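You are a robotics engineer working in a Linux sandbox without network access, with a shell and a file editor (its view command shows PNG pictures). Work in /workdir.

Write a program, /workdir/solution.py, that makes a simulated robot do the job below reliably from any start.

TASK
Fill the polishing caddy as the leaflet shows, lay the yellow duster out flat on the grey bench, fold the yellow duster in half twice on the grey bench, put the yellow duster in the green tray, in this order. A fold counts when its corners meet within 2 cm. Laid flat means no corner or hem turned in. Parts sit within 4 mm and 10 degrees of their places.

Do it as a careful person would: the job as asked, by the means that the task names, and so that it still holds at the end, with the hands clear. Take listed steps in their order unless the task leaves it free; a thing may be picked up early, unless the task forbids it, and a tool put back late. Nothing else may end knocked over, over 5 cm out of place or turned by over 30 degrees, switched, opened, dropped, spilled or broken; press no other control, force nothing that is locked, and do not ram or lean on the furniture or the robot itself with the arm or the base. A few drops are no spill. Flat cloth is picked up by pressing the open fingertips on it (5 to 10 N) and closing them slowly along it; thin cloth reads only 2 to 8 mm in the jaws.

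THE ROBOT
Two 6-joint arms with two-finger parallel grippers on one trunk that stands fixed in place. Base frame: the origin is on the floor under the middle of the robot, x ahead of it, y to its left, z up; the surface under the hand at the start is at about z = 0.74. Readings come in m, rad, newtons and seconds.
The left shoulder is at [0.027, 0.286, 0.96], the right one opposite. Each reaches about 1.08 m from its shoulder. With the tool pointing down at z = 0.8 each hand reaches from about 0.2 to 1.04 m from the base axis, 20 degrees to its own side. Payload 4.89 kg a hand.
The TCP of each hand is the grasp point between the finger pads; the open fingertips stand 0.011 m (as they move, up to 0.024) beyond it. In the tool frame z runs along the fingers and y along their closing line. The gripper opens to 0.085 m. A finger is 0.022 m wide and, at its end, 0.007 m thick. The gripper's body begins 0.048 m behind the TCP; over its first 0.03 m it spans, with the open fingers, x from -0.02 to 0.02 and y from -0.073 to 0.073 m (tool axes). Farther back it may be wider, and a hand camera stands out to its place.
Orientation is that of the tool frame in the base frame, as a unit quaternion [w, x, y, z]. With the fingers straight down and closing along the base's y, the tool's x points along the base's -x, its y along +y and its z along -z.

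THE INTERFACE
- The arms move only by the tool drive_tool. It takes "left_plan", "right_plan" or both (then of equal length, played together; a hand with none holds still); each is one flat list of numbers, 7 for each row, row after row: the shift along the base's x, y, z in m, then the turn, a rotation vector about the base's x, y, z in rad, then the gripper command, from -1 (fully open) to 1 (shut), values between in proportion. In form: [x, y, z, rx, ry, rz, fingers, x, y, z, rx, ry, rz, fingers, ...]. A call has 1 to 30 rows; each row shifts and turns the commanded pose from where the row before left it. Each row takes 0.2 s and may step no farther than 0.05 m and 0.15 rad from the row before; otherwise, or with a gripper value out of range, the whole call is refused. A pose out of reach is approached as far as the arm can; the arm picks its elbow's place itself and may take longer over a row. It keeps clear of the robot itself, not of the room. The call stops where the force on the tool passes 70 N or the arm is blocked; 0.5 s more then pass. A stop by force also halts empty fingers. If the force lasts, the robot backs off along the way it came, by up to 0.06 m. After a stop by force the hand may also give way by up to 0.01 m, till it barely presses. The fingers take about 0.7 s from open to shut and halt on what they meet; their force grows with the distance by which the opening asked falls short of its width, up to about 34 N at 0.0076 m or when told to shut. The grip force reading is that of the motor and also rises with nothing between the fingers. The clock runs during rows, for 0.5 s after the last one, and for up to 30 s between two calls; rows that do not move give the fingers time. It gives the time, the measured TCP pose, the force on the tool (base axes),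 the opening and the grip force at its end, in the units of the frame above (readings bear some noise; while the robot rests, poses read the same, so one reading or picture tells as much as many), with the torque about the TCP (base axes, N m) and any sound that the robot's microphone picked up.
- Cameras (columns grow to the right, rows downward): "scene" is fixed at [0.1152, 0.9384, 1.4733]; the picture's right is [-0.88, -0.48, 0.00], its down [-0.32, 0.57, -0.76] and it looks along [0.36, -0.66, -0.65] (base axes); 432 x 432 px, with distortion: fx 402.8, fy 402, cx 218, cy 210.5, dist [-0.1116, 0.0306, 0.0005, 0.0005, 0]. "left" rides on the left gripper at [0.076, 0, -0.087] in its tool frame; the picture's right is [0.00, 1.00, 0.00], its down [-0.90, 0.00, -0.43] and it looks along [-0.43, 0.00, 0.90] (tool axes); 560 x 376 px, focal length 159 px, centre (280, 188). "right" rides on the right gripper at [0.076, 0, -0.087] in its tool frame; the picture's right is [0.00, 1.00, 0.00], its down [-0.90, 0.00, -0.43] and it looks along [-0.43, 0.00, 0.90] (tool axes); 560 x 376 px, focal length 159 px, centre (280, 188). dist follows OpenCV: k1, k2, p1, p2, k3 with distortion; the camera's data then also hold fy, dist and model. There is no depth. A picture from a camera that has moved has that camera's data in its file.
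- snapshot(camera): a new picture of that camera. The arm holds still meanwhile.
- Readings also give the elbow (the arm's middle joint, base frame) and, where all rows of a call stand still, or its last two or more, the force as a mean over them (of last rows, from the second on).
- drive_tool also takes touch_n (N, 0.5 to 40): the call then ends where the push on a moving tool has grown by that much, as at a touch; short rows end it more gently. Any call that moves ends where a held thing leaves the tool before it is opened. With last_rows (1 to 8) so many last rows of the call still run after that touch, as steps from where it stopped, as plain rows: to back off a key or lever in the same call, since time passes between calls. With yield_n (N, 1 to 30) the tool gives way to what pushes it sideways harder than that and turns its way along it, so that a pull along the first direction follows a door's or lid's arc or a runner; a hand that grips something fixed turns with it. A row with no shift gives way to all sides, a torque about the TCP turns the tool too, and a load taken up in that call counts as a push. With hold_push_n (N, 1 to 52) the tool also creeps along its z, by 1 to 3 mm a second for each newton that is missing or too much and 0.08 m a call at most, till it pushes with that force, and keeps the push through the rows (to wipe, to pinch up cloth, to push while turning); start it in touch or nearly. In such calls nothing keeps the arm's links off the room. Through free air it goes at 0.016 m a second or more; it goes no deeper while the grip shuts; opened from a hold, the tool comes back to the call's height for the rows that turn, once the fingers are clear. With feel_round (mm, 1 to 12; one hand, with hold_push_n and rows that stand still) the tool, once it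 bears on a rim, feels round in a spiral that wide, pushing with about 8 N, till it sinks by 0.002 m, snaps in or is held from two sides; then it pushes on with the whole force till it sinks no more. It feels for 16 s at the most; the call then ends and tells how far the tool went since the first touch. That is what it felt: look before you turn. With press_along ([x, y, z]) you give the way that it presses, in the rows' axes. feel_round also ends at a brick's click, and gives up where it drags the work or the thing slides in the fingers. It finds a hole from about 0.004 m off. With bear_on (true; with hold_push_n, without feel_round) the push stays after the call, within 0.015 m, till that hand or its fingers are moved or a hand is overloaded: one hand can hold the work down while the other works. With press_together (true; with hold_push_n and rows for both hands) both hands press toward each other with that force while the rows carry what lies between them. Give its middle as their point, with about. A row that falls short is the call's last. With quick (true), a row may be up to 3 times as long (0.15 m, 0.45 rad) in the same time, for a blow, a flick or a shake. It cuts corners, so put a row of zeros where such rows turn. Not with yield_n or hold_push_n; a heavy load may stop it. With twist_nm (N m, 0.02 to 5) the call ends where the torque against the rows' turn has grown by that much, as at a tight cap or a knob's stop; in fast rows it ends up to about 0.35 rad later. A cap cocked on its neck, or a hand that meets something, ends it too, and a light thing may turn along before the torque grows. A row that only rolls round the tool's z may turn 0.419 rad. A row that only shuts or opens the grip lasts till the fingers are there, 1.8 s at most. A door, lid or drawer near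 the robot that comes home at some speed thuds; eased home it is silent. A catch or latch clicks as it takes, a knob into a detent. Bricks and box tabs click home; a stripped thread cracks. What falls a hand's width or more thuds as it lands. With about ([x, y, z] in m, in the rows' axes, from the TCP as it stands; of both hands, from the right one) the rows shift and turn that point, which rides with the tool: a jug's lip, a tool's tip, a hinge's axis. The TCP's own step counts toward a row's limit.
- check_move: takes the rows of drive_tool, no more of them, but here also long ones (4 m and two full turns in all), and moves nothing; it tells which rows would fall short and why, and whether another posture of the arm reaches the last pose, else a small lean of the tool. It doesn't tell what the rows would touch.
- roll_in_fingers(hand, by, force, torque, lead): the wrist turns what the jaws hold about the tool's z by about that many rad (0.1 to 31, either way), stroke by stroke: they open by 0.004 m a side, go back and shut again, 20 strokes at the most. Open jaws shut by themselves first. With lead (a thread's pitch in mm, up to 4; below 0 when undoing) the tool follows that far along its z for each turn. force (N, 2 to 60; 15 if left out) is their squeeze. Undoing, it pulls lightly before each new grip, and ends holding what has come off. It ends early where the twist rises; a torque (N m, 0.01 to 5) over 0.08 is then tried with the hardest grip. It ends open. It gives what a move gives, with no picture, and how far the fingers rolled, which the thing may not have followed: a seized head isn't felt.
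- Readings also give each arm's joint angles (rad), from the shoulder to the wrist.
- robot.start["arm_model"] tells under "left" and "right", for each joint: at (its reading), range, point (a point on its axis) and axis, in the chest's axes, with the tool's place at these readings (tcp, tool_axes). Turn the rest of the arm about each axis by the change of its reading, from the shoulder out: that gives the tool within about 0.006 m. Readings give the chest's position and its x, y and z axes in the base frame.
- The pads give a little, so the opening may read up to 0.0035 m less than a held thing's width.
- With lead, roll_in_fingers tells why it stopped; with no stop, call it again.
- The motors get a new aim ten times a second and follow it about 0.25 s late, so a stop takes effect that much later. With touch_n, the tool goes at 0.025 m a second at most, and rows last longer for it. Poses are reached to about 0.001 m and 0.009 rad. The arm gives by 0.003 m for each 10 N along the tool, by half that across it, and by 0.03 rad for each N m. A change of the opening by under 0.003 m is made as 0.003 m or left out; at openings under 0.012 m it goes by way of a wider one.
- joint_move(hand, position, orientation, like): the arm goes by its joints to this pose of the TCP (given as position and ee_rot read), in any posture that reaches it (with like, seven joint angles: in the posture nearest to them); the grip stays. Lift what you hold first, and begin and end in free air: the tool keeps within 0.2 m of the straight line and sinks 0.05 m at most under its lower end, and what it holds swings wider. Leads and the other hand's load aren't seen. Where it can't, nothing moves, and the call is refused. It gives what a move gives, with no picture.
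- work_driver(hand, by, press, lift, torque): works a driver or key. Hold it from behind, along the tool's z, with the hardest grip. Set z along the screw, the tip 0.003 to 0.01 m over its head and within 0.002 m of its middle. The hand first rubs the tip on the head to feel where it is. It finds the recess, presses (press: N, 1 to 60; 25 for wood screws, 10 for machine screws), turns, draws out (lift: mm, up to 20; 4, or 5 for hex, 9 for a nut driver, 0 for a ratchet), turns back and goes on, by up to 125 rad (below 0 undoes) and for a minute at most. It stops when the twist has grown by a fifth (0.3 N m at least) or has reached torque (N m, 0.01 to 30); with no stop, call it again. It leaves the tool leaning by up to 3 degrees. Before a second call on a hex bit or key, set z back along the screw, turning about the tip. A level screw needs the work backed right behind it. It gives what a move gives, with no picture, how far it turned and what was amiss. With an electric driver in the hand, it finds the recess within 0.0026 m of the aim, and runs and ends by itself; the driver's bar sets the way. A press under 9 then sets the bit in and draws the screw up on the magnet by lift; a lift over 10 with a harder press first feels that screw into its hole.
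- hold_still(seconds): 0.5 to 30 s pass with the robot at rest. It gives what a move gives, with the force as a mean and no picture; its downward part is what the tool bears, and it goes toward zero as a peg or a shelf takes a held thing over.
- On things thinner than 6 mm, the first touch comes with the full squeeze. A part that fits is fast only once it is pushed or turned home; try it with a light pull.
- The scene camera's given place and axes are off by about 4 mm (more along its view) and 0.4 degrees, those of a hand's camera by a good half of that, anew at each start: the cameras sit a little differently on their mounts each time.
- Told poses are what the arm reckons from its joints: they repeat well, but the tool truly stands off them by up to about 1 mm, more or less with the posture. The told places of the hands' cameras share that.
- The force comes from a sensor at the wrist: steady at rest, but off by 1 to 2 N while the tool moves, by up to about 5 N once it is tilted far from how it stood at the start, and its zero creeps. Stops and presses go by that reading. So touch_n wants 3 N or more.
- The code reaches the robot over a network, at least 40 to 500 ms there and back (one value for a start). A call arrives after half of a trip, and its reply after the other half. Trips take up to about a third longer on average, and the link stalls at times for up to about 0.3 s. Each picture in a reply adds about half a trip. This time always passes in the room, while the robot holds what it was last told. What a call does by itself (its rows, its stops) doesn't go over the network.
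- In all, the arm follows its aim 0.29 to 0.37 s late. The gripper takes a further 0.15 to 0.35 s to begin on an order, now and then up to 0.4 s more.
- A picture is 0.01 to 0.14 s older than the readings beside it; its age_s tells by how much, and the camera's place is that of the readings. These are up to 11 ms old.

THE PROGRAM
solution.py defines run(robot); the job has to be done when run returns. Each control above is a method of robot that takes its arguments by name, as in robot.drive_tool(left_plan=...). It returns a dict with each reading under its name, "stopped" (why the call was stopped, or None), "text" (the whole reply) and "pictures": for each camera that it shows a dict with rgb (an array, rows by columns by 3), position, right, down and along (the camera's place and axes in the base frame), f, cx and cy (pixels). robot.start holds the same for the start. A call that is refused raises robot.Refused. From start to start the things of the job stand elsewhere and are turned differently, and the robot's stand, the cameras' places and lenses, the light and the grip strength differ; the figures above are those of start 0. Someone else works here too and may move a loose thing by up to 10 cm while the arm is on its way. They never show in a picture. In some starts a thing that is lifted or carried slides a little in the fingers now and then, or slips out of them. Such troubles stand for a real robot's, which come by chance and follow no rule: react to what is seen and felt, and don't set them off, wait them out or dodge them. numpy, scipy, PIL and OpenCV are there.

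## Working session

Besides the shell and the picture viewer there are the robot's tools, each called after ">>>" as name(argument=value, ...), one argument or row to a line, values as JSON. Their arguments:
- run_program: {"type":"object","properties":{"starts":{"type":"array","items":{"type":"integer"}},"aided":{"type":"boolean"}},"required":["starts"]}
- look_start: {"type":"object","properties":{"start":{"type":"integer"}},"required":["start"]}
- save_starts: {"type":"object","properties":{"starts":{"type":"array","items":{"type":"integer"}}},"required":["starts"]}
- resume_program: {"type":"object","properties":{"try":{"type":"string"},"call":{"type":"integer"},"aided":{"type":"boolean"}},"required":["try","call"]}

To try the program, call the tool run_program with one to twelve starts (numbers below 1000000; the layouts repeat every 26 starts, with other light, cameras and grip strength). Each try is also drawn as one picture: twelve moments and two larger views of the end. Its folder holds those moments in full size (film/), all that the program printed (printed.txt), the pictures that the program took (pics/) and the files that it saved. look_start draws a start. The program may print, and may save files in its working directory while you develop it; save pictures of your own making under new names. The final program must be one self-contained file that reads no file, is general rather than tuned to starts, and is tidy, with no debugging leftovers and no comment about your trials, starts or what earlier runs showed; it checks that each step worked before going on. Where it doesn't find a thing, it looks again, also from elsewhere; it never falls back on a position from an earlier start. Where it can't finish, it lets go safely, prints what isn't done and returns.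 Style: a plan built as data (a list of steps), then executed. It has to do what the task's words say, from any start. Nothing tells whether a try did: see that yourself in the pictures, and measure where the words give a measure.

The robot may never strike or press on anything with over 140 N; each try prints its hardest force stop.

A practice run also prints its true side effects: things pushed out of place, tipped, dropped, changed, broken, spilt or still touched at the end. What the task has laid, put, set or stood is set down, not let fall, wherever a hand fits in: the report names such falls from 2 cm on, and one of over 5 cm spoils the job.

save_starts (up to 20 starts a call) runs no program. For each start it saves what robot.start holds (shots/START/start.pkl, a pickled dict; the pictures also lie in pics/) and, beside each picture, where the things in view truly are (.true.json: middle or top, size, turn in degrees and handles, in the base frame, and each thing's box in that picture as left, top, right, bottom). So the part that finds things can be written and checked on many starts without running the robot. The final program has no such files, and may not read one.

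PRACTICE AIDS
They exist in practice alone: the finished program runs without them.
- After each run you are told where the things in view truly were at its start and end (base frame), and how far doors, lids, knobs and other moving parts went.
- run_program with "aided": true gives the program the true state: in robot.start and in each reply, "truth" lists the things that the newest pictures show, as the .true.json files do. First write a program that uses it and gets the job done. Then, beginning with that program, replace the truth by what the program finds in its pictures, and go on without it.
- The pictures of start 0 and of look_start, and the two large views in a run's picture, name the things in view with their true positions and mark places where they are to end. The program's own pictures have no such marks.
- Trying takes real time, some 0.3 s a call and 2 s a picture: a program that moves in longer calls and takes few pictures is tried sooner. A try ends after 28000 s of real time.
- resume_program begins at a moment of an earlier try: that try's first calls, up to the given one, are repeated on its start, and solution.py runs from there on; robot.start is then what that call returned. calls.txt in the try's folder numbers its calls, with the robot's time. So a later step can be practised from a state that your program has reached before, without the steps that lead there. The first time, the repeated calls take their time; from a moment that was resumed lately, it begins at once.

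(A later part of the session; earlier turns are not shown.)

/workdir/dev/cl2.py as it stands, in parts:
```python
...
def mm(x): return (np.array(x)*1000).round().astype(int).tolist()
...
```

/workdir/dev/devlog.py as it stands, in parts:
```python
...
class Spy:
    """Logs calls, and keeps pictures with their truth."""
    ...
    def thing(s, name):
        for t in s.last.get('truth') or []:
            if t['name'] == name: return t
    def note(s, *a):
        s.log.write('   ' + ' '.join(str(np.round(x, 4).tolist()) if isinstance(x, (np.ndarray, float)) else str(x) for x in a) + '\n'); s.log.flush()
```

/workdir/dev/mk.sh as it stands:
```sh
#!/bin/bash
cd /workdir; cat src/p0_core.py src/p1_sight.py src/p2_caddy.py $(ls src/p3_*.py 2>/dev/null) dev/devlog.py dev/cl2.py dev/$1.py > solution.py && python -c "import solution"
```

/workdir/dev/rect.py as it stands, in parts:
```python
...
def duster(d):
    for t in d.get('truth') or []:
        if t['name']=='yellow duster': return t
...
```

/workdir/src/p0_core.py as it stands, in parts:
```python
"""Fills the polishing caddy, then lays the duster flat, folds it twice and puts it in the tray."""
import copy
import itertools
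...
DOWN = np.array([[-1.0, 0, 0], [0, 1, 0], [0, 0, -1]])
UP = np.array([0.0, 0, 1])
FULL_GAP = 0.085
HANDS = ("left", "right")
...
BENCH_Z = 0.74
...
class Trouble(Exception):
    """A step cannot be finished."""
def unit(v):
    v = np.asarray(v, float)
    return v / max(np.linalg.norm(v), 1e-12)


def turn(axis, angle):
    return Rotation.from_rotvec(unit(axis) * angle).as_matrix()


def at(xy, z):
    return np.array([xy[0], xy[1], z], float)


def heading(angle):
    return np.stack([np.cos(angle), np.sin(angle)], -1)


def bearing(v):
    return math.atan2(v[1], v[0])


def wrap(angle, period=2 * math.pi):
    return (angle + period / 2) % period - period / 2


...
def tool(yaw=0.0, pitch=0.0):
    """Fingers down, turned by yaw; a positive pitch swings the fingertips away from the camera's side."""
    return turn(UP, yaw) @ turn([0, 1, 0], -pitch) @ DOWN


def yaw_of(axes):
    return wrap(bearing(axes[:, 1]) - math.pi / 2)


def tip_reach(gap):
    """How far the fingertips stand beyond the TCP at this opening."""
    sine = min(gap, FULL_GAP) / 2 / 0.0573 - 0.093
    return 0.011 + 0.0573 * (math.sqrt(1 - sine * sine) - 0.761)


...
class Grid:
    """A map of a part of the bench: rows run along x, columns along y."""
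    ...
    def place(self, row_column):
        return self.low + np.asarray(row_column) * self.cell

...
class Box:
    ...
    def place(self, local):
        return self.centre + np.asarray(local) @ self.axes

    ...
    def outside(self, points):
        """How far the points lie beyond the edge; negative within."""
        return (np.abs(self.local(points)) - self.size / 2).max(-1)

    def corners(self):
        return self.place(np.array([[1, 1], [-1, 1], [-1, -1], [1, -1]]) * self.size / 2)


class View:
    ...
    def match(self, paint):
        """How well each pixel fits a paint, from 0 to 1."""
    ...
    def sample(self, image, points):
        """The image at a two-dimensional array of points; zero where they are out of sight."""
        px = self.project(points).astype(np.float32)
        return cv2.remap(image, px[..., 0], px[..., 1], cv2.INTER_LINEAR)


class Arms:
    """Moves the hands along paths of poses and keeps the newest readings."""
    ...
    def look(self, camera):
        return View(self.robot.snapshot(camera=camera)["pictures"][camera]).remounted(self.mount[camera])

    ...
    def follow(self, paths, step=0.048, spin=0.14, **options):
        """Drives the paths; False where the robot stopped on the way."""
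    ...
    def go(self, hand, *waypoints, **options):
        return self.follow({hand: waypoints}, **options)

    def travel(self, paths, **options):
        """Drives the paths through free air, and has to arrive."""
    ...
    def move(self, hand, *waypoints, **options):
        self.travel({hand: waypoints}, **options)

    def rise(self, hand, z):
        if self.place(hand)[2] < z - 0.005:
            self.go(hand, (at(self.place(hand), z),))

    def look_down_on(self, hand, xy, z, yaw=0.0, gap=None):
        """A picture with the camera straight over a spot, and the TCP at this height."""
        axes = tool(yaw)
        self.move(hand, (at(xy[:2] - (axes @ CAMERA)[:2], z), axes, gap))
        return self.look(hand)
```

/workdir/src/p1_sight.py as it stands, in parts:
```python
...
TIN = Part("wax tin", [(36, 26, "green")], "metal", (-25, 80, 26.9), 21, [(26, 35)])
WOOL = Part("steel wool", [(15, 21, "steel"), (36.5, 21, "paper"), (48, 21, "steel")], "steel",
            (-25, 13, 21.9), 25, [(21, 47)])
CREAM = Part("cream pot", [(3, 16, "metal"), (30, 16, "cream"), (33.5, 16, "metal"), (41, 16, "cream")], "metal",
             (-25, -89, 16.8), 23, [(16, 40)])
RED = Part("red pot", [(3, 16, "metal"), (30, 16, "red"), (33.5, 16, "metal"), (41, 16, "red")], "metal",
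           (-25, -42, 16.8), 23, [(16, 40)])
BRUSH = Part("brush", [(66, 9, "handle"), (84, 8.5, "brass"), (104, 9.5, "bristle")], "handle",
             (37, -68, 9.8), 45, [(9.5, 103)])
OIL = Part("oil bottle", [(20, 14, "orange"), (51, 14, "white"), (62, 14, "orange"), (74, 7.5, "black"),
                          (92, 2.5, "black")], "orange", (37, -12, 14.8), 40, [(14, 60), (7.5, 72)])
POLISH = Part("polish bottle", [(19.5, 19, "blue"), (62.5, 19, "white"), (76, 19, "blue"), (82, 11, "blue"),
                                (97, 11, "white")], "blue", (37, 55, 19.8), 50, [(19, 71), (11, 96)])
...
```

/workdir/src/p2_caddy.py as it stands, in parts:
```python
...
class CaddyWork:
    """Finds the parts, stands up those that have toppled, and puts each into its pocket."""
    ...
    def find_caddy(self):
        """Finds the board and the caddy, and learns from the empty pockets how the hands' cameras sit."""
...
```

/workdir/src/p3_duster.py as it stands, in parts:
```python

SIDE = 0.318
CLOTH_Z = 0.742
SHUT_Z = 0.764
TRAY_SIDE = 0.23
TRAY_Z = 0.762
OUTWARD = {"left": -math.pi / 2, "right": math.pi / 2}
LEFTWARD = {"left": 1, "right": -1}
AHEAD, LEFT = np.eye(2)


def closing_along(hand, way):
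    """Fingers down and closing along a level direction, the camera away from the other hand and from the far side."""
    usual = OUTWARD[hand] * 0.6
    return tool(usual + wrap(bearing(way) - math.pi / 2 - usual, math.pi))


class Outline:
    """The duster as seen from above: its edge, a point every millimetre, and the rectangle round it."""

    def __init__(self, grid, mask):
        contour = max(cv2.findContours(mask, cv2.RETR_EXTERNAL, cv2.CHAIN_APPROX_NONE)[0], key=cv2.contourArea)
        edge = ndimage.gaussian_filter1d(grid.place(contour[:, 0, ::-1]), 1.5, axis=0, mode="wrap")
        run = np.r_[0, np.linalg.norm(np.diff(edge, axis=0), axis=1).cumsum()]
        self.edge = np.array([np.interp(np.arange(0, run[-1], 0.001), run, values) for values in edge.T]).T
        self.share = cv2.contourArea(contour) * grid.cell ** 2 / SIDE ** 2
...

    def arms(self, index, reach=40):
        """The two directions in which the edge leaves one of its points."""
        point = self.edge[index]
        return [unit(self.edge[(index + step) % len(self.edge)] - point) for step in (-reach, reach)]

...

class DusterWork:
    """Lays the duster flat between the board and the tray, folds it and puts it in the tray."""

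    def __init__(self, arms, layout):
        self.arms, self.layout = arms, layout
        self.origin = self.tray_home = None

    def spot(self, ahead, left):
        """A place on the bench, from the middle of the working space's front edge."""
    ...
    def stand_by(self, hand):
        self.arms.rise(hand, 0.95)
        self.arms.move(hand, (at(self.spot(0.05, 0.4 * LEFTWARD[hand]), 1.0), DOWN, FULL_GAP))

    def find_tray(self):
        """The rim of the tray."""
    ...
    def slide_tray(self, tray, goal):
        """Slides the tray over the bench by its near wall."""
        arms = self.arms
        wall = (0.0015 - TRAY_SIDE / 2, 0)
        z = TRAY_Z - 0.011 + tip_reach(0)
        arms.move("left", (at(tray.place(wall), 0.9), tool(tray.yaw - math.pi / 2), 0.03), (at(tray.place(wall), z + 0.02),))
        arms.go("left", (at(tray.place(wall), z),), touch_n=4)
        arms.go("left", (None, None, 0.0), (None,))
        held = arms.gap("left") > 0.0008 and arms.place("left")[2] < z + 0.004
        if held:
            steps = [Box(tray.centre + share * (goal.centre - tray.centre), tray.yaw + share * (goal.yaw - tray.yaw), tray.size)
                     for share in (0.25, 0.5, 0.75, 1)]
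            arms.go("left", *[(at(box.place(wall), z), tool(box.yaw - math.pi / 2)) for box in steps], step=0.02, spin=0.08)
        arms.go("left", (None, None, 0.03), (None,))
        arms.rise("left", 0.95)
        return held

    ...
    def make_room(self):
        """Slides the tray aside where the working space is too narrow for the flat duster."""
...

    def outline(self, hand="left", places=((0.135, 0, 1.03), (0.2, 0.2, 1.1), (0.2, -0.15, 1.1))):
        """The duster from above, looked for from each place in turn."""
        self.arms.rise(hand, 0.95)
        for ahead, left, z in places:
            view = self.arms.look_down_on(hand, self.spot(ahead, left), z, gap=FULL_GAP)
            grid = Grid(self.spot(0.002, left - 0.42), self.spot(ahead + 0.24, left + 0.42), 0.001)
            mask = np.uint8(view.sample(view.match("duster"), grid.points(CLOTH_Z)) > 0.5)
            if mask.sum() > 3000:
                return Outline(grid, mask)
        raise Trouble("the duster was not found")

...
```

```bash
cd /workdir; cp src/p3_duster.py dev/p3_old.py; python - <<'E'
s=open('src/p3_duster.py').read()
def cut(a,b):
    i=s.index(a); j=s.index(b,i) if b else len(s); return s[i:j]
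head='''

SIDE = 0.318
CLOTH_Z = 0.742
SHUT_Z = 0.766
TRAY_SIDE = 0.23
TRAY_Z = 0.762
LEFTWARD = {"left": 1, "right": -1}
AHEAD, LEFT = np.eye(2)


def closing_along(way, usual=-0.95):
    """Fingers down and closing along a level direction, turned as near to the usual yaw as that allows."""
    return tool(usual + wrap(bearing(way) - math.pi / 2 - usual, math.pi))


def leaning(axes, way, lean):
    """The same axes with the wrist leaning toward a level direction."""
    return turn(np.cross(UP, at(way, 0)), lean) @ axes


'''
outline=cut('class Outline','    def arms(')+'''    def tip(self, way, reach=40):
        """The point that stands out most in a direction, and the two directions in which the edge leaves it."""
        index = np.argmax(self.edge @ way)
        arms = [unit(self.edge[(index + step) % len(self.edge)] - self.edge[index]) for step in (-reach, reach)]
        return self.edge[index], *sorted(arms, key=lambda arm: arm @ way)

    def far_hem(self):
        """The far corners, if the duster lies well open with a straight hem between them."""
        hem = {h: self.tip(AHEAD + LEFT * LEFTWARD[h])[0] for h in HANDS}
        chord = hem["left"] - hem["right"]
        bulge = ((self.edge - hem["left"]) @ heading(bearing(chord) - math.pi / 2)).max()
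        if self.share > 0.57 and 0.24 < np.linalg.norm(chord) < 0.34 and unit(chord)[1] > 0.88 and bulge < 0.022:
            return hem

    def fits(self, size, short, long, blunt):
        """Whether it is a rectangle of this size, within the given slack for its sides and its corners."""
        gaps = np.linalg.norm(self.edge - self.box.corners()[:, None], axis=-1).min(1)
        excess = self.box.size - size
        return bool(np.all((excess > -np.array(short)) & (excess < long)) and gaps.max() < blunt)


'''
body=cut('class DusterWork','    def outline(').replace('tool(tray.yaw - math.pi / 2), 0.03)','tool(tray.yaw - math.pi / 2), 0.022)').replace('''        arms.go("left", (None, None, 0.03), (None,))
        arms.rise("left", 0.95)
        return held''','''        arms.open("left", gap=0.022)
        arms.rise("left", 0.95)
        return held''')+'''    def outline_in(self, view, low, high):
        grid = Grid(np.maximum(low, self.spot(0.002, -9)), high, 0.001)
        mask = np.uint8(view.sample(view.match("duster"), grid.points(CLOTH_Z)) > 0.5)
        return Outline(grid, mask) if mask.sum() > 2000 else None

    def outline(self, hand="left", places=((0.135, 0, 1.03), (0.17, 0.3, 1.1), (0.17, -0.2, 1.1))):
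        """The duster from above, looked for from each place in turn."""
        self.arms.rise(hand, 0.95)
        for ahead, left, z in places:
            view = self.arms.look_down_on(hand, self.spot(ahead, left), z, gap=FULL_GAP)
            shape = self.outline_in(view, self.spot(0, left - 0.42), self.spot(ahead + 0.24, left + 0.42))
            if shape:
                return shape
        raise Trouble("the duster was not found")

    def pinch(self, spots, gap):
        """Presses the open fingertips on the cloth and shuts them along it; spots hold a place and axes for each hand."""
        arms = self.arms
        arms.travel({h: [(at(xy, 0.88), axes, gap), (at(xy, 0.756 + tip_reach(gap)),)] for h, (xy, axes) in spots.items()})
        arms.follow({h: [(at(xy, BENCH_Z + 0.005),)] for h, (xy, _) in spots.items()}, touch_n=4)
        closing = [(None, None, opening) for opening in np.linspace(gap, 0, math.ceil(gap / 0.015) + 1)]
        arms.follow({h: [(None,), (None,), *closing, (None,)] for h in spots}, hold_push_n=7)
        return self.tighten(*spots)

    def tighten(self, *hands):
        """Lifts the shut fingers a little; those that halted on the loose cloth with little force are shut anew."""
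        arms = self.arms
        eased = {h: 0.004 * (arms.state[h + "_grasp_force"] < 16) for h in hands}
        arms.follow({h: [(arms.place(h) + 0.003 * UP,), (arms.place(h) + 0.005 * UP, None, eased[h]),
                         (arms.place(h) + 0.003 * UP, None, 0.0), (None,), (None,), (arms.place(h) + 0.014 * UP,), (None,)]
                     for h in hands})
        return self.holds(*hands)

    def holds(self, *hands):
        return all(self.arms.asked[h] == 0 and self.arms.gap(h) > 0.0012 for h in hands)

    def carry(self, paths):
        self.arms.travel(paths, step=0.03)
        if not self.holds(*paths):
            raise Trouble("the duster slipped out of the fingers")

    def release(self, *hands, gap=0.04):
        """Opens the fingers and draws them straight back."""
        arms = self.arms
        arms.open(*hands, gap=gap)
        back = {h: arms.place(h) - 0.04 * arms.axes(h)[:, 2] for h in hands}
        arms.follow({h: [(back[h],), (at(back[h], 0.9), tool(yaw_of(arms.axes(h))))] for h in hands}, step=0.03)

    def let_go(self):
        """Lays the duster down well within the bench if a hand still has it, and raises both hands."""
        arms = self.arms
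        holding = [h for h in HANDS if self.holds(h)]
        for hand in HANDS:
            if hand not in holding:
                arms.open(hand, gap=0.04)
                self.stand_by(hand)
        if holding:
            middle = np.mean([arms.place(h)[:2] for h in holding], axis=0)
            spots = ((middle, 0.98), (self.spot(0.22, 0), 1.05), (self.spot(0.2, 0), 0.9), (self.spot(0.13, 0), 0.79))
            arms.follow({h: [(at(arms.place(h)[:2] - middle + xy, z),) for xy, z in spots] for h in holding}, step=0.03)
            self.release(*holding)
        for hand in holding[::-1]:
            self.stand_by(hand)

    def hanging_length(self, yaw):
        """Turns the left hand, and gives how far the duster then seems to hang from it in the right hand's picture."""
        self.carry({"left": [(None, tool(yaw))] + [(None,)] * 3})
        view = self.arms.look("right")
        aside, depth = np.meshgrid(np.arange(-0.14, 0.14, 0.002), np.arange(0.1, 0.5, 0.002))
        points = self.arms.place("left") + np.dstack([aside, 0 * aside, -depth])
        yellow = view.sample(view.match("duster in shade"), points) > 0.8
        labels, count = ndimage.label(yellow)
        if not count:
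            raise Trouble("the duster does not hang from the hand")
        return depth[labels == np.bincount(labels[yellow]).argmax()].max() - tip_reach(0)

    def trail(self):
        """Draws the duster out to the left from the left hand, its lowest corner turned to the rear so that it lies free."""
        arms, start = self.arms, self.spot(0.15, -0.1)
        self.carry({"left": [(at(arms.place("left"), 1.05),), (at(start, 1.24),)]})
        arms.move("right", (at(start, 1.02) + (-0.06, -0.3, 0), tool(math.pi / 2, 1.1)))
        seeming, yaw = max((self.hanging_length(yaw), yaw) for yaw in np.linspace(-2.5, 2.5, 5))
        length = seeming - 0.02
        run = np.clip(length - 0.05, 0.05, 0.2)
        profile = ((0, 0.06), (0, 0.025), (0, 0.025), (0.1, -0.03), (0.1 + run, -0.03 - 0.9 * run))
        self.carry({"left": [(at(start + LEFT * left, SHUT_Z + length + rise), tool(yaw)) for left, rise in profile]})
        return length

    def take_tip(self, hand, way=None):
        """Pinches the corner that trails farthest in a direction, or else the one that stands out most."""
        other = self.arms.place("left" if hand == "right" else "right")[:2]
        for gap, inset in ((0.04, 0.006), (0.05, 0.012), (0.065, 0.016)):
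            shape = self.outline(hand, [(0.135, -0.14, 0.98)]) if hand == "right" else self.outline()
            if way is None:
                inland = shape.edge[shape.edge[:, 0] > self.origin[0] + 0.03]
                way = unit(max([shape.core + 0.001 * AHEAD, *inland] - shape.core, key=np.linalg.norm))
            tip, along, across = shape.tip(way)
            inward = unit(across - along * (across @ along))
            width = (gap / 2 + inset) * math.tan(min(math.acos(np.clip(along @ across, -1, 1)), 1.3))
            spot = tip + along * (gap / 2 + inset) + inward * min(0.008 + inset, width / 2)
            if np.linalg.norm(spot - other) < 0.16:
                raise Trouble("the corner lies too near the other hand")
            if self.pinch({hand: (spot, closing_along(along, -0.95 * LEFTWARD[hand]))}, gap):
                return
            self.release(hand)
        raise Trouble("the corner could not be pinched")

    def spread(self, end, depth=None):
        """Lifts the duster in both hands, draws it taut and lays it on the bench toward the robot."""
        arms = self.arms
        yaws = {h: math.pi / 2 * (1 if h == "right" and yaw_of(arms.axes(h)) > -0.8 else -1) for h in HANDS}

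        def abreast(span, *steps):
            return {h: [(at(self.spot(ahead, 0) + heading(angle) * LEFTWARD[h] * span / 2, z),
                         leaning(leaning(tool(yaws[h]), LEFT * LEFTWARD[h], 0.2), -AHEAD, 1.3 * max(ahead, 0)))
                        for ahead, z, angle in steps] for h in HANDS}

        apart, level = arms.place("left") - arms.place("right"), math.pi / 2
        self.carry(abreast(np.linalg.norm(apart) - 0.008, (0.16, 0.93, bearing(apart)),
                           (0.18, 1.0, (bearing(apart) + level) / 2), (0.2, 1.09, level)))
        arms.follow(abreast(0.43, (0.2, 1.09, level)), touch_n=3.5)
        span = np.linalg.norm(arms.place("left") - arms.place("right")) - 0.008
        top = SHUT_Z + 0.015 + (depth or min(0.305, SIDE ** 2 / (span + 0.05) - 0.01))
        profile = ((0.2, 1.09), (0.31, 1.09), (0.31, top), (0.31, top), (0.21, top - 0.055),
                   (end, max(0.775, top - 0.265 + end)), (end, 0.775))
        self.carry(abreast(span, *((ahead, z, level) for ahead, z in profile)))
        return span

    def uncover_hem(self):
        """Passes the duster from corner to corner until it lies with a whole hem free."""
        self.take_tip("left")
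        for _ in range(4):
            if self.trail() < 0.25:
                self.release("left")
                self.stand_by("right")
                self.take_tip("left", -LEFT)
                continue
            self.take_tip("right", -LEFT)
            for _ in range(3):
                self.spread(0.035)
                self.release("left")
                if self.outline().far_hem():
                    self.release("right")
                    self.stand_by("right")
                    return
                self.take_tip("left", AHEAD)
            self.release("right")
            self.stand_by("right")
        raise Trouble("no hem came free")

    def hem_spots(self, hem, inward, sideways):
        """A spot inside each corner of the far hem, and the direction from that hem into the cloth."""
        along = unit(hem["left"] - hem["right"])
        into = np.array([-along[1], along[0]])
        return {h: hem[h] + into * inward - along * LEFTWARD[h] * sideways for h in HANDS}, into

    def shake_out(self, hem):
        """Lays the duster down by its far corners, which then unfold over the bench's edge, and wipes it back up."""
        arms = self.arms
        spots, into = self.hem_spots(hem, 0.028, 0.014)
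        if not self.pinch({h: (spots[h], closing_along(into, -math.pi / 2)) for h in HANDS}, 0.045):
            raise Trouble("the corners could not be pinched")
        self.spread(-0.03, SIDE - 0.048)
        self.release(*HANDS, gap=0.045)
        self.stand_by("right")
        hem = self.outline().far_hem()
        if hem:
            spots, _ = self.hem_spots(hem, 0.022, 0.03)
            span = np.linalg.norm(spots["left"] - spots["right"])
            arms.travel({h: [(at(spots[h], 0.88), DOWN, 0.03), (at(spots[h], 0.772),)] for h in HANDS})
            arms.follow({h: [(at(spots[h], 0.755),)] for h in HANDS}, touch_n=3)
            ends = {h: at(self.spot(SIDE - 0.01, LEFTWARD[h] * span / 2), arms.place(h)[2]) for h in HANDS}
            arms.follow({h: [(None,), (None,), (ends[h],)] for h in HANDS}, step=0.015, hold_push_n=4)
            self.release(*HANDS, gap=0.03)
            self.stand_by("right")

    def is_flat(self, shape):
        """Whether the duster shows as a whole square, and each corner from close above as a sharp one."""
        if not shape.fits(SIDE, 0.01, 0.012, 0.016):
            return False
        for corner in shape.box.corners():
            view = self.arms.look_down_on("left", corner, 0.88, -math.pi / 2)
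            near = self.outline_in(view, corner - 0.07, corner + 0.07)
            if not near or np.dot(*near.tip(corner - shape.box.centre, 15)[1:]) < -0.4:
                return False
        return True

    def lay_flat(self):
        for _ in range(12):
            try:
                shape = self.outline()
                if self.is_flat(shape):
                    return
                if shape.far_hem():
                    self.shake_out(shape.far_hem())
                else:
                    self.uncover_hem()
            except Trouble as trouble:
                print(f"duster: {trouble}; trying again")
                self.let_go()
        raise Trouble("the duster does not lie flat")

    def fold(self, spots, across, gap, starts, way):
        """Pinches a ridge, lifts it till both halves hang together, and draws them down on the bench at a low slope."""
        axes = closing_along(across)
        if not self.pinch({h: (xy, axes) for h, xy in spots.items()}, gap):
            raise Trouble("the duster could not be pinched")
        touch = CLOTH_Z + SIDE / 2 + 0.02 - 0.27 * gap
        hover = (0, touch + 0.018, 0.2)
        profile = [hover] * 4 + [(0.05, touch - 0.024, 0.2), (0.12, touch - 0.034, 0.3), (0.22, 0.785, 0.6), (0.245, 0.773, 0.6)]
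        self.carry({h: [(at(xy, 0.86),), (at((xy + starts[h]) / 2, touch + 0.02),)]
                    + [(at(starts[h] + way * run, z), leaning(closing_along(way), way, lean)) for run, z, lean in profile]
                    for h, xy in spots.items()})
        self.release(*spots, gap=0.022)
        self.stand_by("right")
        return self.outline()

    def fold_once(self):
        box = self.outline().box
        half = box.size[1] / 2 - 0.014
        spots = {h: box.place((0, LEFTWARD[h] * half)) for h in HANDS}
        starts = {h: self.spot(0.305, LEFTWARD[h] * (half - 0.002)) for h in HANDS}
        if not self.fold(spots, box.axes[0], 0.045, starts, -AHEAD).fits((SIDE / 2, SIDE), 0.008, (0.009, 0.012), 0.014):
            raise Trouble("the first fold is not even")

    def fold_again(self):
        box = self.outline().box
        spots, starts = {"left": box.place((0.005, -0.0015))}, {"left": self.spot(0.14, -0.165)}
        if not self.fold(spots, box.axes[1], FULL_GAP, starts, LEFT).fits(SIDE / 2, 0.008, 0.011, 0.014):
            raise Trouble("the second fold is not even")

    def scoop(self, box, lean, gap=0.045):
        """Slides the lower finger of the leaning left hand under the last fold, and grips that."""
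        arms, way = self.arms, box.axes[1]
        axes = leaning(closing_along(way), way, lean)
        toe = axes[:, 2] * tip_reach(gap) - axes[:, 1] * np.sign(axes[2, 1]) * (gap / 2 + 0.007)
        before, under = (box.place((0.005, box.size[1] / 2 + beyond)) for beyond in (0.012, -0.016))
        arms.move("left", (at(before, 0.85) - toe, axes, gap), (at(before, BENCH_Z + 0.01) - toe,))
        arms.go("left", (at(before, BENCH_Z - 0.01) - toe,), touch_n=3)
        arms.go("left", (at(under - toe[:2], arms.place("left")[2] + 0.0005),), step=0.012)
        arms.go("left", (None, None, 0.0), (None,))
        return self.tighten("left")

    def put_in_tray(self):
        """Draws the folded duster over the rim into the tray, so low that its layers stay on each other."""
        arms, lean = self.arms, 0.6
        for _ in range(3):
            tray = self.find_tray()
            if self.scoop(self.outline().box, lean):
                break
            self.release("left")
        else:
            raise Trouble("the folded duster could not be gripped")
        axes = leaning(closing_along(tray.axes[1]), tray.axes[1], lean)
        profile = ((-0.115, 0.825), (-0.02, 0.81), (0.04, 0.785), (0.073, 0.777))
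        self.carry({"left": [(at(arms.place("left"), 0.81),)] + [(at(tray.place((0.008, run)), z), axes) for run, z in profile]})
        self.release("left", gap=0.022)
        self.check_tray()

    def check_tray(self):
        tray = self.find_tray()
        shape = self.outline_in(self.arms.look("left"), tray.centre - 0.25, tray.centre + 0.25)
        if not shape or tray.outside(shape.edge).max() > 0:
            raise Trouble("the duster is not in the tray")
        if not shape.fits(SIDE / 2, 0.008, 0.019, 0.02):
            raise Trouble("the duster has not stayed folded")
'''
open('src/p3_duster.py','w').write(head+outline+body)
s=open('src/p0_core.py').read()
s=s.replace('''    def rise(self, hand, z):''','''    def open(self, *hands, gap):
        for _ in range(3):
            if self.follow({h: [(None, None, gap), (None,)] for h in hands}):
                return

    def rise(self, hand, z):''')
open('src/p0_core.py','w').write(s)
E
cat > src/p4_plan.py <<'E'


Step = collections.namedtuple("Step", "name action recover again")
LEAFLET_ORDER = (WOOL, TIN, CREAM, RED, BRUSH, OIL, POLISH)
FLAT = "lay the duster flat"
TRIES = 4


def plan(caddy, duster):
    """The job: each step checks its own result, and names the step from which to start again if that check fails."""
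    return [
        Step("find the caddy", caddy.find_caddy, caddy.raise_hands, "find the caddy"),
        *(Step(f"put the {part.name} in the caddy", functools.partial(caddy.fill, part),
               functools.partial(caddy.let_go, part), None) for part in LEAFLET_ORDER),
        Step("check the caddy", caddy.check, caddy.raise_hands, None),
        Step("make room on the bench", duster.make_room, caddy.raise_hands, "make room on the bench"),
        Step(FLAT, duster.lay_flat, duster.let_go, FLAT),
        Step("fold the duster once", duster.fold_once, duster.let_go, FLAT),
        Step("fold the duster again", duster.fold_again, duster.let_go, FLAT),
        Step("put the duster in the tray", duster.put_in_tray, duster.let_go, FLAT),
        Step("slide the tray back", duster.return_tray, caddy.raise_hands, "slide the tray back"),
    ]
E
cat > dev/run_cloth.py <<'E'
def traced(robot,obj,names):
    for n in names:
        def w(f,n=n):
            def g(*a,**k):
                robot.note('>',n)
                try: r=f(*a,**k)
                except Trouble as t: robot.note('!!',n,t); raise
                if isinstance(r,Outline):
                    robot.note('<',n,'box',r.box.centre,round(r.box.yaw,3),r.box.size,'share',round(r.share,3),'gaps',mm(np.linalg.norm(r.edge - r.box.corners()[:, None], axis=-1).min(1)),'hem',bool(r.far_hem()))
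                elif n=='find_tray':
                    t=robot.thing('green tray'); robot.note('<',n,r.centre,round(math.degrees(r.yaw),1),'true',t and (t['centre'],(t['yaw']+45)%90-45))
                elif r is not None: robot.note('<',n,r,*([robot.rd[h+'_finger_gap'] for h in HANDS] if n=='pinch' else []))
                return r
            g.__name__=n; return g
        setattr(obj,n,w(getattr(obj,n)))
def brief(robot,tag):
    d=robot.thing('yellow duster')
    if d:
        o=np.array(d['own_corners']); D=sorted(round(1000*np.linalg.norm(o[i]-o[j])) for i in range(4) for j in range(i))
        print(tag,'t',round(robot.rd['time']),D[:2] if D[2]>200 and D[0]<200 else D[-1] if D[-1]<200 else D[:4]); robot.note('=',tag,d['lies_open'],d['top_z'],D,mm(o-o.mean(0)))
TR=['find_tray','slide_tray','outline','outline_in','pinch','let_go','hanging_length','trail','take_tip','spread','uncover_hem','shake_out','is_flat','fold_once','fold_again','scoop','put_in_tray','check_tray']
def run(robot):
    robot=Spy(robot); a=Arms(robot); c=CaddyWork(a); d=DusterWork(a,c.layout)
    traced(robot,d,TR)
    fm=find_mount
    def fm2(*x):
        r=fm(*x); robot.note('mount',r[0],r[1].centre,r[2]); return r
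    globals()['find_mount']=fm2
    robot.cloth=False; c.find_caddy(); robot.cloth=True
    try:
        d.make_room(); d.lay_flat(); brief(robot,'flat')
        for f in (d.fold_once,d.fold_again,d.put_in_tray,d.return_tray):
            try: f()
            except Trouble as t: print('TROUBLE',t); d.let_go()
            brief(robot,getattr(f,'__name__',''))
    except Trouble as t: print('TROUBLE',t)
    robot.note('origin',d.origin)
E
sed -i 's/^import copy$/import collections\nimport copy\nimport functools/' src/p0_core.py
bash dev/mk.sh run_cloth
```

```text
(no output)
```

```bash
cd /workdir && ls && ls src dev && wc -l src/*.py && cat src/p0_core.py
```

```text
dev
pics
runs
shots
solution.py
src
start0
view
dev:
base.py
cad0.py
cl0.py
cl1.py
cl2.py
col1.py
colstat.py
crops.py
devlog.py
dims.py
exp10.py
exp11.py
exp12.py
exp13.py
exp14.py
exp15.py
exp16.py
exp17.py
exp18.py
exp19.py
exp2.py
exp3.py
exp4.py
exp5.py
exp6.py
exp7.py
exp8.py
exp9.py
gf.py
hang.py
ins1.py
lg.sh
mk.sh
mont.py
p3_old.py
pinches.py
rect.py
run_caddy.py
run_cloth.py
side.py
stats1.py
story.py
summ.py
summ2.py
t3.py
t_cal.py
t_find.py
t_find2.py
t_flat.py
t_held.py
t_sign.py
v35.py

src:
p0_core.py
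p1_sight.py
p2_caddy.py
p3_duster.py
p4_plan.py
  319 src/p0_core.py
  251 src/p1_sight.py
  289 src/p2_caddy.py
  409 src/p3_duster.py
   22 src/p4_plan.py
 1290 total
"""Fills the polishing caddy, then lays the duster flat, folds it twice and puts it in the tray."""
import collections
import copy
import functools
import itertools
import math

import cv2
import numpy as np
from scipy import ndimage, optimize
from scipy.spatial.transform import Rotation

DOWN = np.array([[-1.0, 0, 0], [0, 1, 0], [0, 0, -1]])
UP = np.array([0.0, 0, 1])
FULL_GAP = 0.085
HANDS = ("left", "right")
CAMERA = np.array([0.076, 0, -0.087])
SHOULDERS = {"left": np.array([0.06, 0.42]), "right": np.array([0.06, -0.42])}
CLEAR_ROWS = 203

BENCH_Z = 0.74
BOARD_Z = 0.749
CADDY_Z = 0.773
POCKET_Z = 0.755
BOARD_SIZE = (0.33, 0.28)
CADDY_SIZE = (0.128, 0.232)

# Each paint is one or more boxes of log(red / green), log(green / blue) and log(brightness), the bench being zero.
PAINTS = {
    "bench": [(-0.03, 0.04, -0.02, 0.05, -0.35, 0.2)],
    "board": [(0.1, 0.25, 0.13, 0.36, -0.15, 0.7)],
    "caddy": [(0.27, 0.65, 0.12, 0.6, -1.6, 0.55)],
    "floor": [(0.05, 0.25, 0.25, 0.7, -1.0, 0.0)],
    "duster": [(0.08, 0.3, 0.5, 2.0, -0.9, 0.9)],
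    "duster in shade": [(0.1, 0.42, 0.6, 2.0, -2.2, 0.9)],
    "green": [(-0.7, -0.1, 0.03, 0.45, -1.4, 0.5)],
    "steel": [(-0.02, 0.04, -0.06, 0.0, -0.8, 0.35), (0.0, 0.18, -0.03, 0.25, -0.9, -0.35)],
    "paper": [(0.04, 0.12, 0.14, 0.35, 0.1, 0.7), (0.1, 0.24, 0.22, 0.45, -0.6, 0.1)],
    "cream": [(-0.02, 0.08, 0.0, 0.16, 0.5, 1.2), (0.05, 0.2, 0.1, 0.35, -0.3, 0.5)],
    "red": [(0.65, 2.0, -0.05, 0.3, -0.7, 0.9), (0.3, 0.7, -0.05, 0.08, 0.3, 0.9)],
    "metal": [(-0.03, 0.2, -0.03, 0.25, -1.2, 0.0), (-0.03, 0.06, -0.03, 0.06, 0.0, 1.2)],
    "handle": [(0.3, 0.42, 0.45, 0.65, -0.4, 0.6)],
    "brass": [(0.3, 0.5, 0.8, 2.0, -0.7, 0.5)],
    "bristle": [(0.15, 0.24, 0.11, 0.22, -0.4, 0.05), (0.12, 0.3, 0.12, 0.32, -1.0, -0.4)],
    "orange": [(0.38, 0.75, 0.55, 1.8, -0.4, 0.9)],
    "black": [(-0.05, 0.25, -0.05, 0.2, -2.5, -0.4), (-0.03, 0.1, -0.05, 0.06, -0.4, 0.1)],
    "blue": [(-0.8, -0.1, -0.7, -0.17, -1.3, 0.7)],
    "white": [(-0.06, 0.06, -0.1, 0.1, 0.4, 1.2), (0.0, 0.22, 0.0, 0.36, -0.5, 0.4)],
}


class Trouble(Exception):
    """A step cannot be finished."""


def unit(v):
    v = np.asarray(v, float)
    return v / max(np.linalg.norm(v), 1e-12)


def turn(axis, angle):
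    return Rotation.from_rotvec(unit(axis) * angle).as_matrix()


def at(xy, z):
    return np.array([xy[0], xy[1], z], float)


def heading(angle):
    return np.stack([np.cos(angle), np.sin(angle)], -1)


def bearing(v):
    return math.atan2(v[1], v[0])


def wrap(angle, period=2 * math.pi):
    return (angle + period / 2) % period - period / 2


def upright_to(axis):
    """The shortest turn that takes the vertical to this axis."""
    return turn(np.cross(UP, axis) + [1e-9, 0, 0], math.acos(np.clip(axis[2], -1, 1)))


def tool(yaw=0.0, pitch=0.0):
    """Fingers down, turned by yaw; a positive pitch swings the fingertips away from the camera's side."""
    return turn(UP, yaw) @ turn([0, 1, 0], -pitch) @ DOWN


def yaw_of(axes):
    return wrap(bearing(axes[:, 1]) - math.pi / 2)


def tip_reach(gap):
    """How far the fingertips stand beyond the TCP at this opening."""
    sine = min(gap, FULL_GAP) / 2 / 0.0573 - 0.093
    return 0.011 + 0.0573 * (math.sqrt(1 - sine * sine) - 0.761)


def between(axes, goal, shares):
    """The turns that take the hand these shares of the way to new axes, never swinging round by the back."""
    swing = yaw_of(goal) - yaw_of(axes)
    tilt = Rotation.from_matrix(turn(UP, -swing) @ goal @ axes.T).as_rotvec()
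    return Rotation.from_rotvec(np.outer(shares, UP * swing)) * Rotation.from_rotvec(np.outer(shares, tilt))


def hand_boxes(gap):
    """The hand as boxes in its own axes: the two far corners of each."""
    spans = [(-0.011, 0.011, gap / 2 + 0.013, -0.025, tip_reach(gap)), (-0.015, 0.015, gap / 2 + 0.033, -0.06, -0.024),
             (-0.02, 0.02, 0.072, -0.095, -0.06), (-0.057, 0.04, 0.04, -0.25, -0.08), (0.04, 0.1, 0.025, -0.13, -0.082)]
    return np.array([[(back, -side, high), (front, side, low)] for back, front, side, high, low in spans])


def clearance(place, axes, boxes, points):
    """How near boxes that ride with the hand come to any of the points; negative where they would strike one."""
    local = ((points - place) @ axes)[:, None]
    beyond = np.maximum(boxes[:, 0] - local, local - boxes[:, 1])
    return (np.linalg.norm(beyond.clip(0), axis=-1) + beyond.max(-1).clip(None, 0)).min()


def lowest(place, axes, boxes):
    return place[2] + (boxes * axes[2]).min(1).sum(1).min()


class Grid:
    """A map of a part of the bench: rows run along x, columns along y."""

    def __init__(self, low, high, cell):
        self.low, self.cell = np.array(low, float), cell
        self.shape = tuple(int(round(n)) + 1 for n in (np.array(high) - self.low) / cell)
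        self.xy = self.low + np.moveaxis(np.indices(self.shape), 0, -1) * cell

    def points(self, z):
        return np.dstack([self.xy, np.full(self.shape, z)])

    def place(self, row_column):
        return self.low + np.asarray(row_column) * self.cell

    def index(self, xy):
        return (np.asarray(xy)[..., :2] - self.low) / self.cell


class Box:
    """A level rectangle."""

    def __init__(self, centre, yaw, size):
        self.centre, self.yaw, self.size = np.array(centre[:2], float), yaw, np.array(size, float)
        self.axes = np.array([heading(yaw), heading(yaw + math.pi / 2)])

    def place(self, local):
        return self.centre + np.asarray(local) @ self.axes

    def local(self, points):
        return (np.asarray(points)[..., :2] - self.centre) @ self.axes.T

    def outside(self, points):
        """How far the points lie beyond the edge; negative within."""
        return (np.abs(self.local(points)) - self.size / 2).max(-1)

    def corners(self):
        return self.place(np.array([[1, 1], [-1, 1], [-1, -1], [1, -1]]) * self.size / 2)


class View:
    """One picture of a hand's camera."""

    def __init__(self, data):
        self.rgb = np.asarray(data["rgb"])
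        self.place = np.array(data["position"], float)
        self.axes = np.array([data["right"], data["down"], data["along"]], float)
        self.focal = float(data["f"])
        self.centre = np.array([data["cx"], data["cy"]], float) - 0.5
        self.pixels = np.dstack(np.indices(self.rgb.shape[:2])[::-1])
        self.colour = self.rgb.astype(np.float32) / self.grey().astype(np.float32)
        red, green, blue = np.moveaxis(np.log(self.colour + 0.03), 2, 0)
        self.tone = np.dstack([red - green, green - blue, np.maximum(np.maximum(red, green), blue)])
        self.matches, self.behind = {}, None

    def remounted(self, mount):
        """The same picture with the camera shifted and turned in its own axes."""
        view = copy.copy(self)
        view.place = self.place + mount[:3] @ self.axes
        view.axes = Rotation.from_rotvec(mount[3:]).as_matrix() @ self.axes
        return view

    def grey(self):
        """The colour of the bench in this picture."""
        x = self.on_plane(self.pixels[:CLEAR_ROWS:3, ::3], BENCH_Z)[..., 0]
        seen = self.rgb[:CLEAR_ROWS:3, ::3].astype(float)
        on_bench = (x > 0.45) & (x < 0.9)
        seen = seen[on_bench] if on_bench.sum() > 300 else seen.reshape(-1, 3)
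        grey = np.array([140.0, 138, 132])
        for reach in (0.25, 0.15, 0.08):
            ratio = seen / grey
            near = (np.ptp(ratio, axis=1) < reach * ratio.max(1)) & (ratio.max(1) > 0.4) & (seen.max(1) < 235)
            if near.sum() > 10:
                grey = np.median(seen[near], axis=0)
        return grey

    def match(self, paint):
        """How well each pixel fits a paint, from 0 to 1."""
        if paint not in self.matches:
            fits = []
            for box in np.array(PAINTS[paint], np.float32):
                miss = np.maximum(box[::2] - self.tone, self.tone - box[1::2]).clip(0) / np.float32([0.04, 0.04, 0.12])
                fits.append(np.exp(-0.5 * (miss ** 2).sum(-1)))
            self.matches[paint] = np.max(fits, axis=0)
        return self.matches[paint]

    def project(self, points):
        q = (np.asarray(points, float) - self.place) @ self.axes.T
        return q[..., :2] / np.maximum(q[..., 2:], 1e-4) * self.focal + self.centre

    def rays(self, pixels):
        n = (np.asarray(pixels, float) - self.centre) / self.focal
        return np.concatenate([n, np.ones_like(n[..., :1])], -1) @ self.axes

    def on_plane(self, pixels, z):
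        d = self.rays(pixels)
        return self.place + d * ((z - self.place[2]) / np.minimum(d[..., 2:], -1e-6))

    def sample(self, image, points):
        """The image at a two-dimensional array of points; zero where they are out of sight."""
        px = self.project(points).astype(np.float32)
        return cv2.remap(image, px[..., 0], px[..., 1], cv2.INTER_LINEAR)


class Arms:
    """Moves the hands along paths of poses and keeps the newest readings."""

    def __init__(self, robot):
        self.robot = robot
        self.state = robot.start
        self.asked = {h: 0.0 if self.gap(h) < 0.012 else self.gap(h) for h in HANDS}
        self.mount = {h: np.zeros(6) for h in HANDS}

    def place(self, hand):
        return np.array(self.state[hand + "_position"], float)

    def axes(self, hand):
        w, x, y, z = self.state[hand + "_ee_rot"]
        return Rotation.from_quat([x, y, z, w]).as_matrix()

    def gap(self, hand):
        return self.state[hand + "_finger_gap"]

    def force(self, hand):
        return np.array(self.state[hand + "_wrist_force"], float)

    def look(self, camera):
        return View(self.robot.snapshot(camera=camera)["pictures"][camera]).remounted(self.mount[camera])

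    def rows(self, paths, step=0.048, spin=0.14):
        """Rows that take each hand through its waypoints (place, axes, opening; None keeps it), in step."""
        now = {h: (self.place(h), self.axes(h), self.asked[h]) for h in paths}
        rows = {h: [] for h in paths}
        for waypoints in zip(*paths.values()):
            then = {h: [old if new is None else new for old, new in zip(now[h], (*waypoint, None, None))]
                    for h, waypoint in zip(paths, waypoints)}
            shifts = {h: np.subtract(then[h][0], now[h][0]) for h in paths}
            n = max(1, *(math.ceil(max(np.linalg.norm(shifts[h]) / step,
                                       between(now[h][1], then[h][1], [0.01]).magnitude()[0] * 100 / spin)) for h in paths))
            for h in paths:
                turned = between(now[h][1], then[h][1], np.linspace(0, 1, n + 1))
                grip = float(np.clip(1 - 2 * then[h][2] / FULL_GAP, -1, 1))
                rows[h] += [[*(shifts[h] / n).tolist(), *r, grip] for r in (turned[1:] * turned[:-1].inv()).as_rotvec().tolist()]
            now = then
        return rows

    def reaches(self, paths):
        rows = self.rows(paths, step=0.25, spin=0.6)
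        try:
            reply = self.robot.check_move(**{h + "_plan": sum(r, []) for h, r in rows.items()})
        except self.robot.Refused:
            return False
        return "short" not in reply["text"]

    def follow(self, paths, step=0.048, spin=0.14, **options):
        """Drives the paths; False where the robot stopped on the way."""
        rows = self.rows(paths, step, spin)
        for first in range(0, len(next(iter(rows.values()))), 30):
            part = {h: r[first:first + 30] for h, r in rows.items()}
            self.state = self.robot.drive_tool(**{h + "_plan": sum(r, []) for h, r in part.items()}, **options)
            for h, r in part.items():
                self.asked[h] = (1 - r[-1][6]) * FULL_GAP / 2
            if self.state["stopped"]:
                return False
        return True

    def go(self, hand, *waypoints, **options):
        return self.follow({hand: waypoints}, **options)

    def travel(self, paths, **options):
        """Drives the paths through free air, and has to arrive."""
        if not self.follow(paths, **options):
            raise Trouble(self.state["stopped"])
        for h, path in paths.items():
            places = [waypoint[0] for waypoint in path if waypoint[0] is not None]
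            if places and np.linalg.norm(self.place(h) - places[-1]) > 0.012:
                raise Trouble(f"the {h} hand fell short of its aim")

    def move(self, hand, *waypoints, **options):
        self.travel({hand: waypoints}, **options)

    def open(self, *hands, gap):
        for _ in range(3):
            if self.follow({h: [(None, None, gap), (None,)] for h in hands}):
                return

    def rise(self, hand, z):
        if self.place(hand)[2] < z - 0.005:
            self.go(hand, (at(self.place(hand), z),))

    def look_down_on(self, hand, xy, z, yaw=0.0, gap=None):
        """A picture with the camera straight over a spot, and the TCP at this height."""
        axes = tool(yaw)
        self.move(hand, (at(xy[:2] - (axes @ CAMERA)[:2], z), axes, gap))
        return self.look(hand)
```

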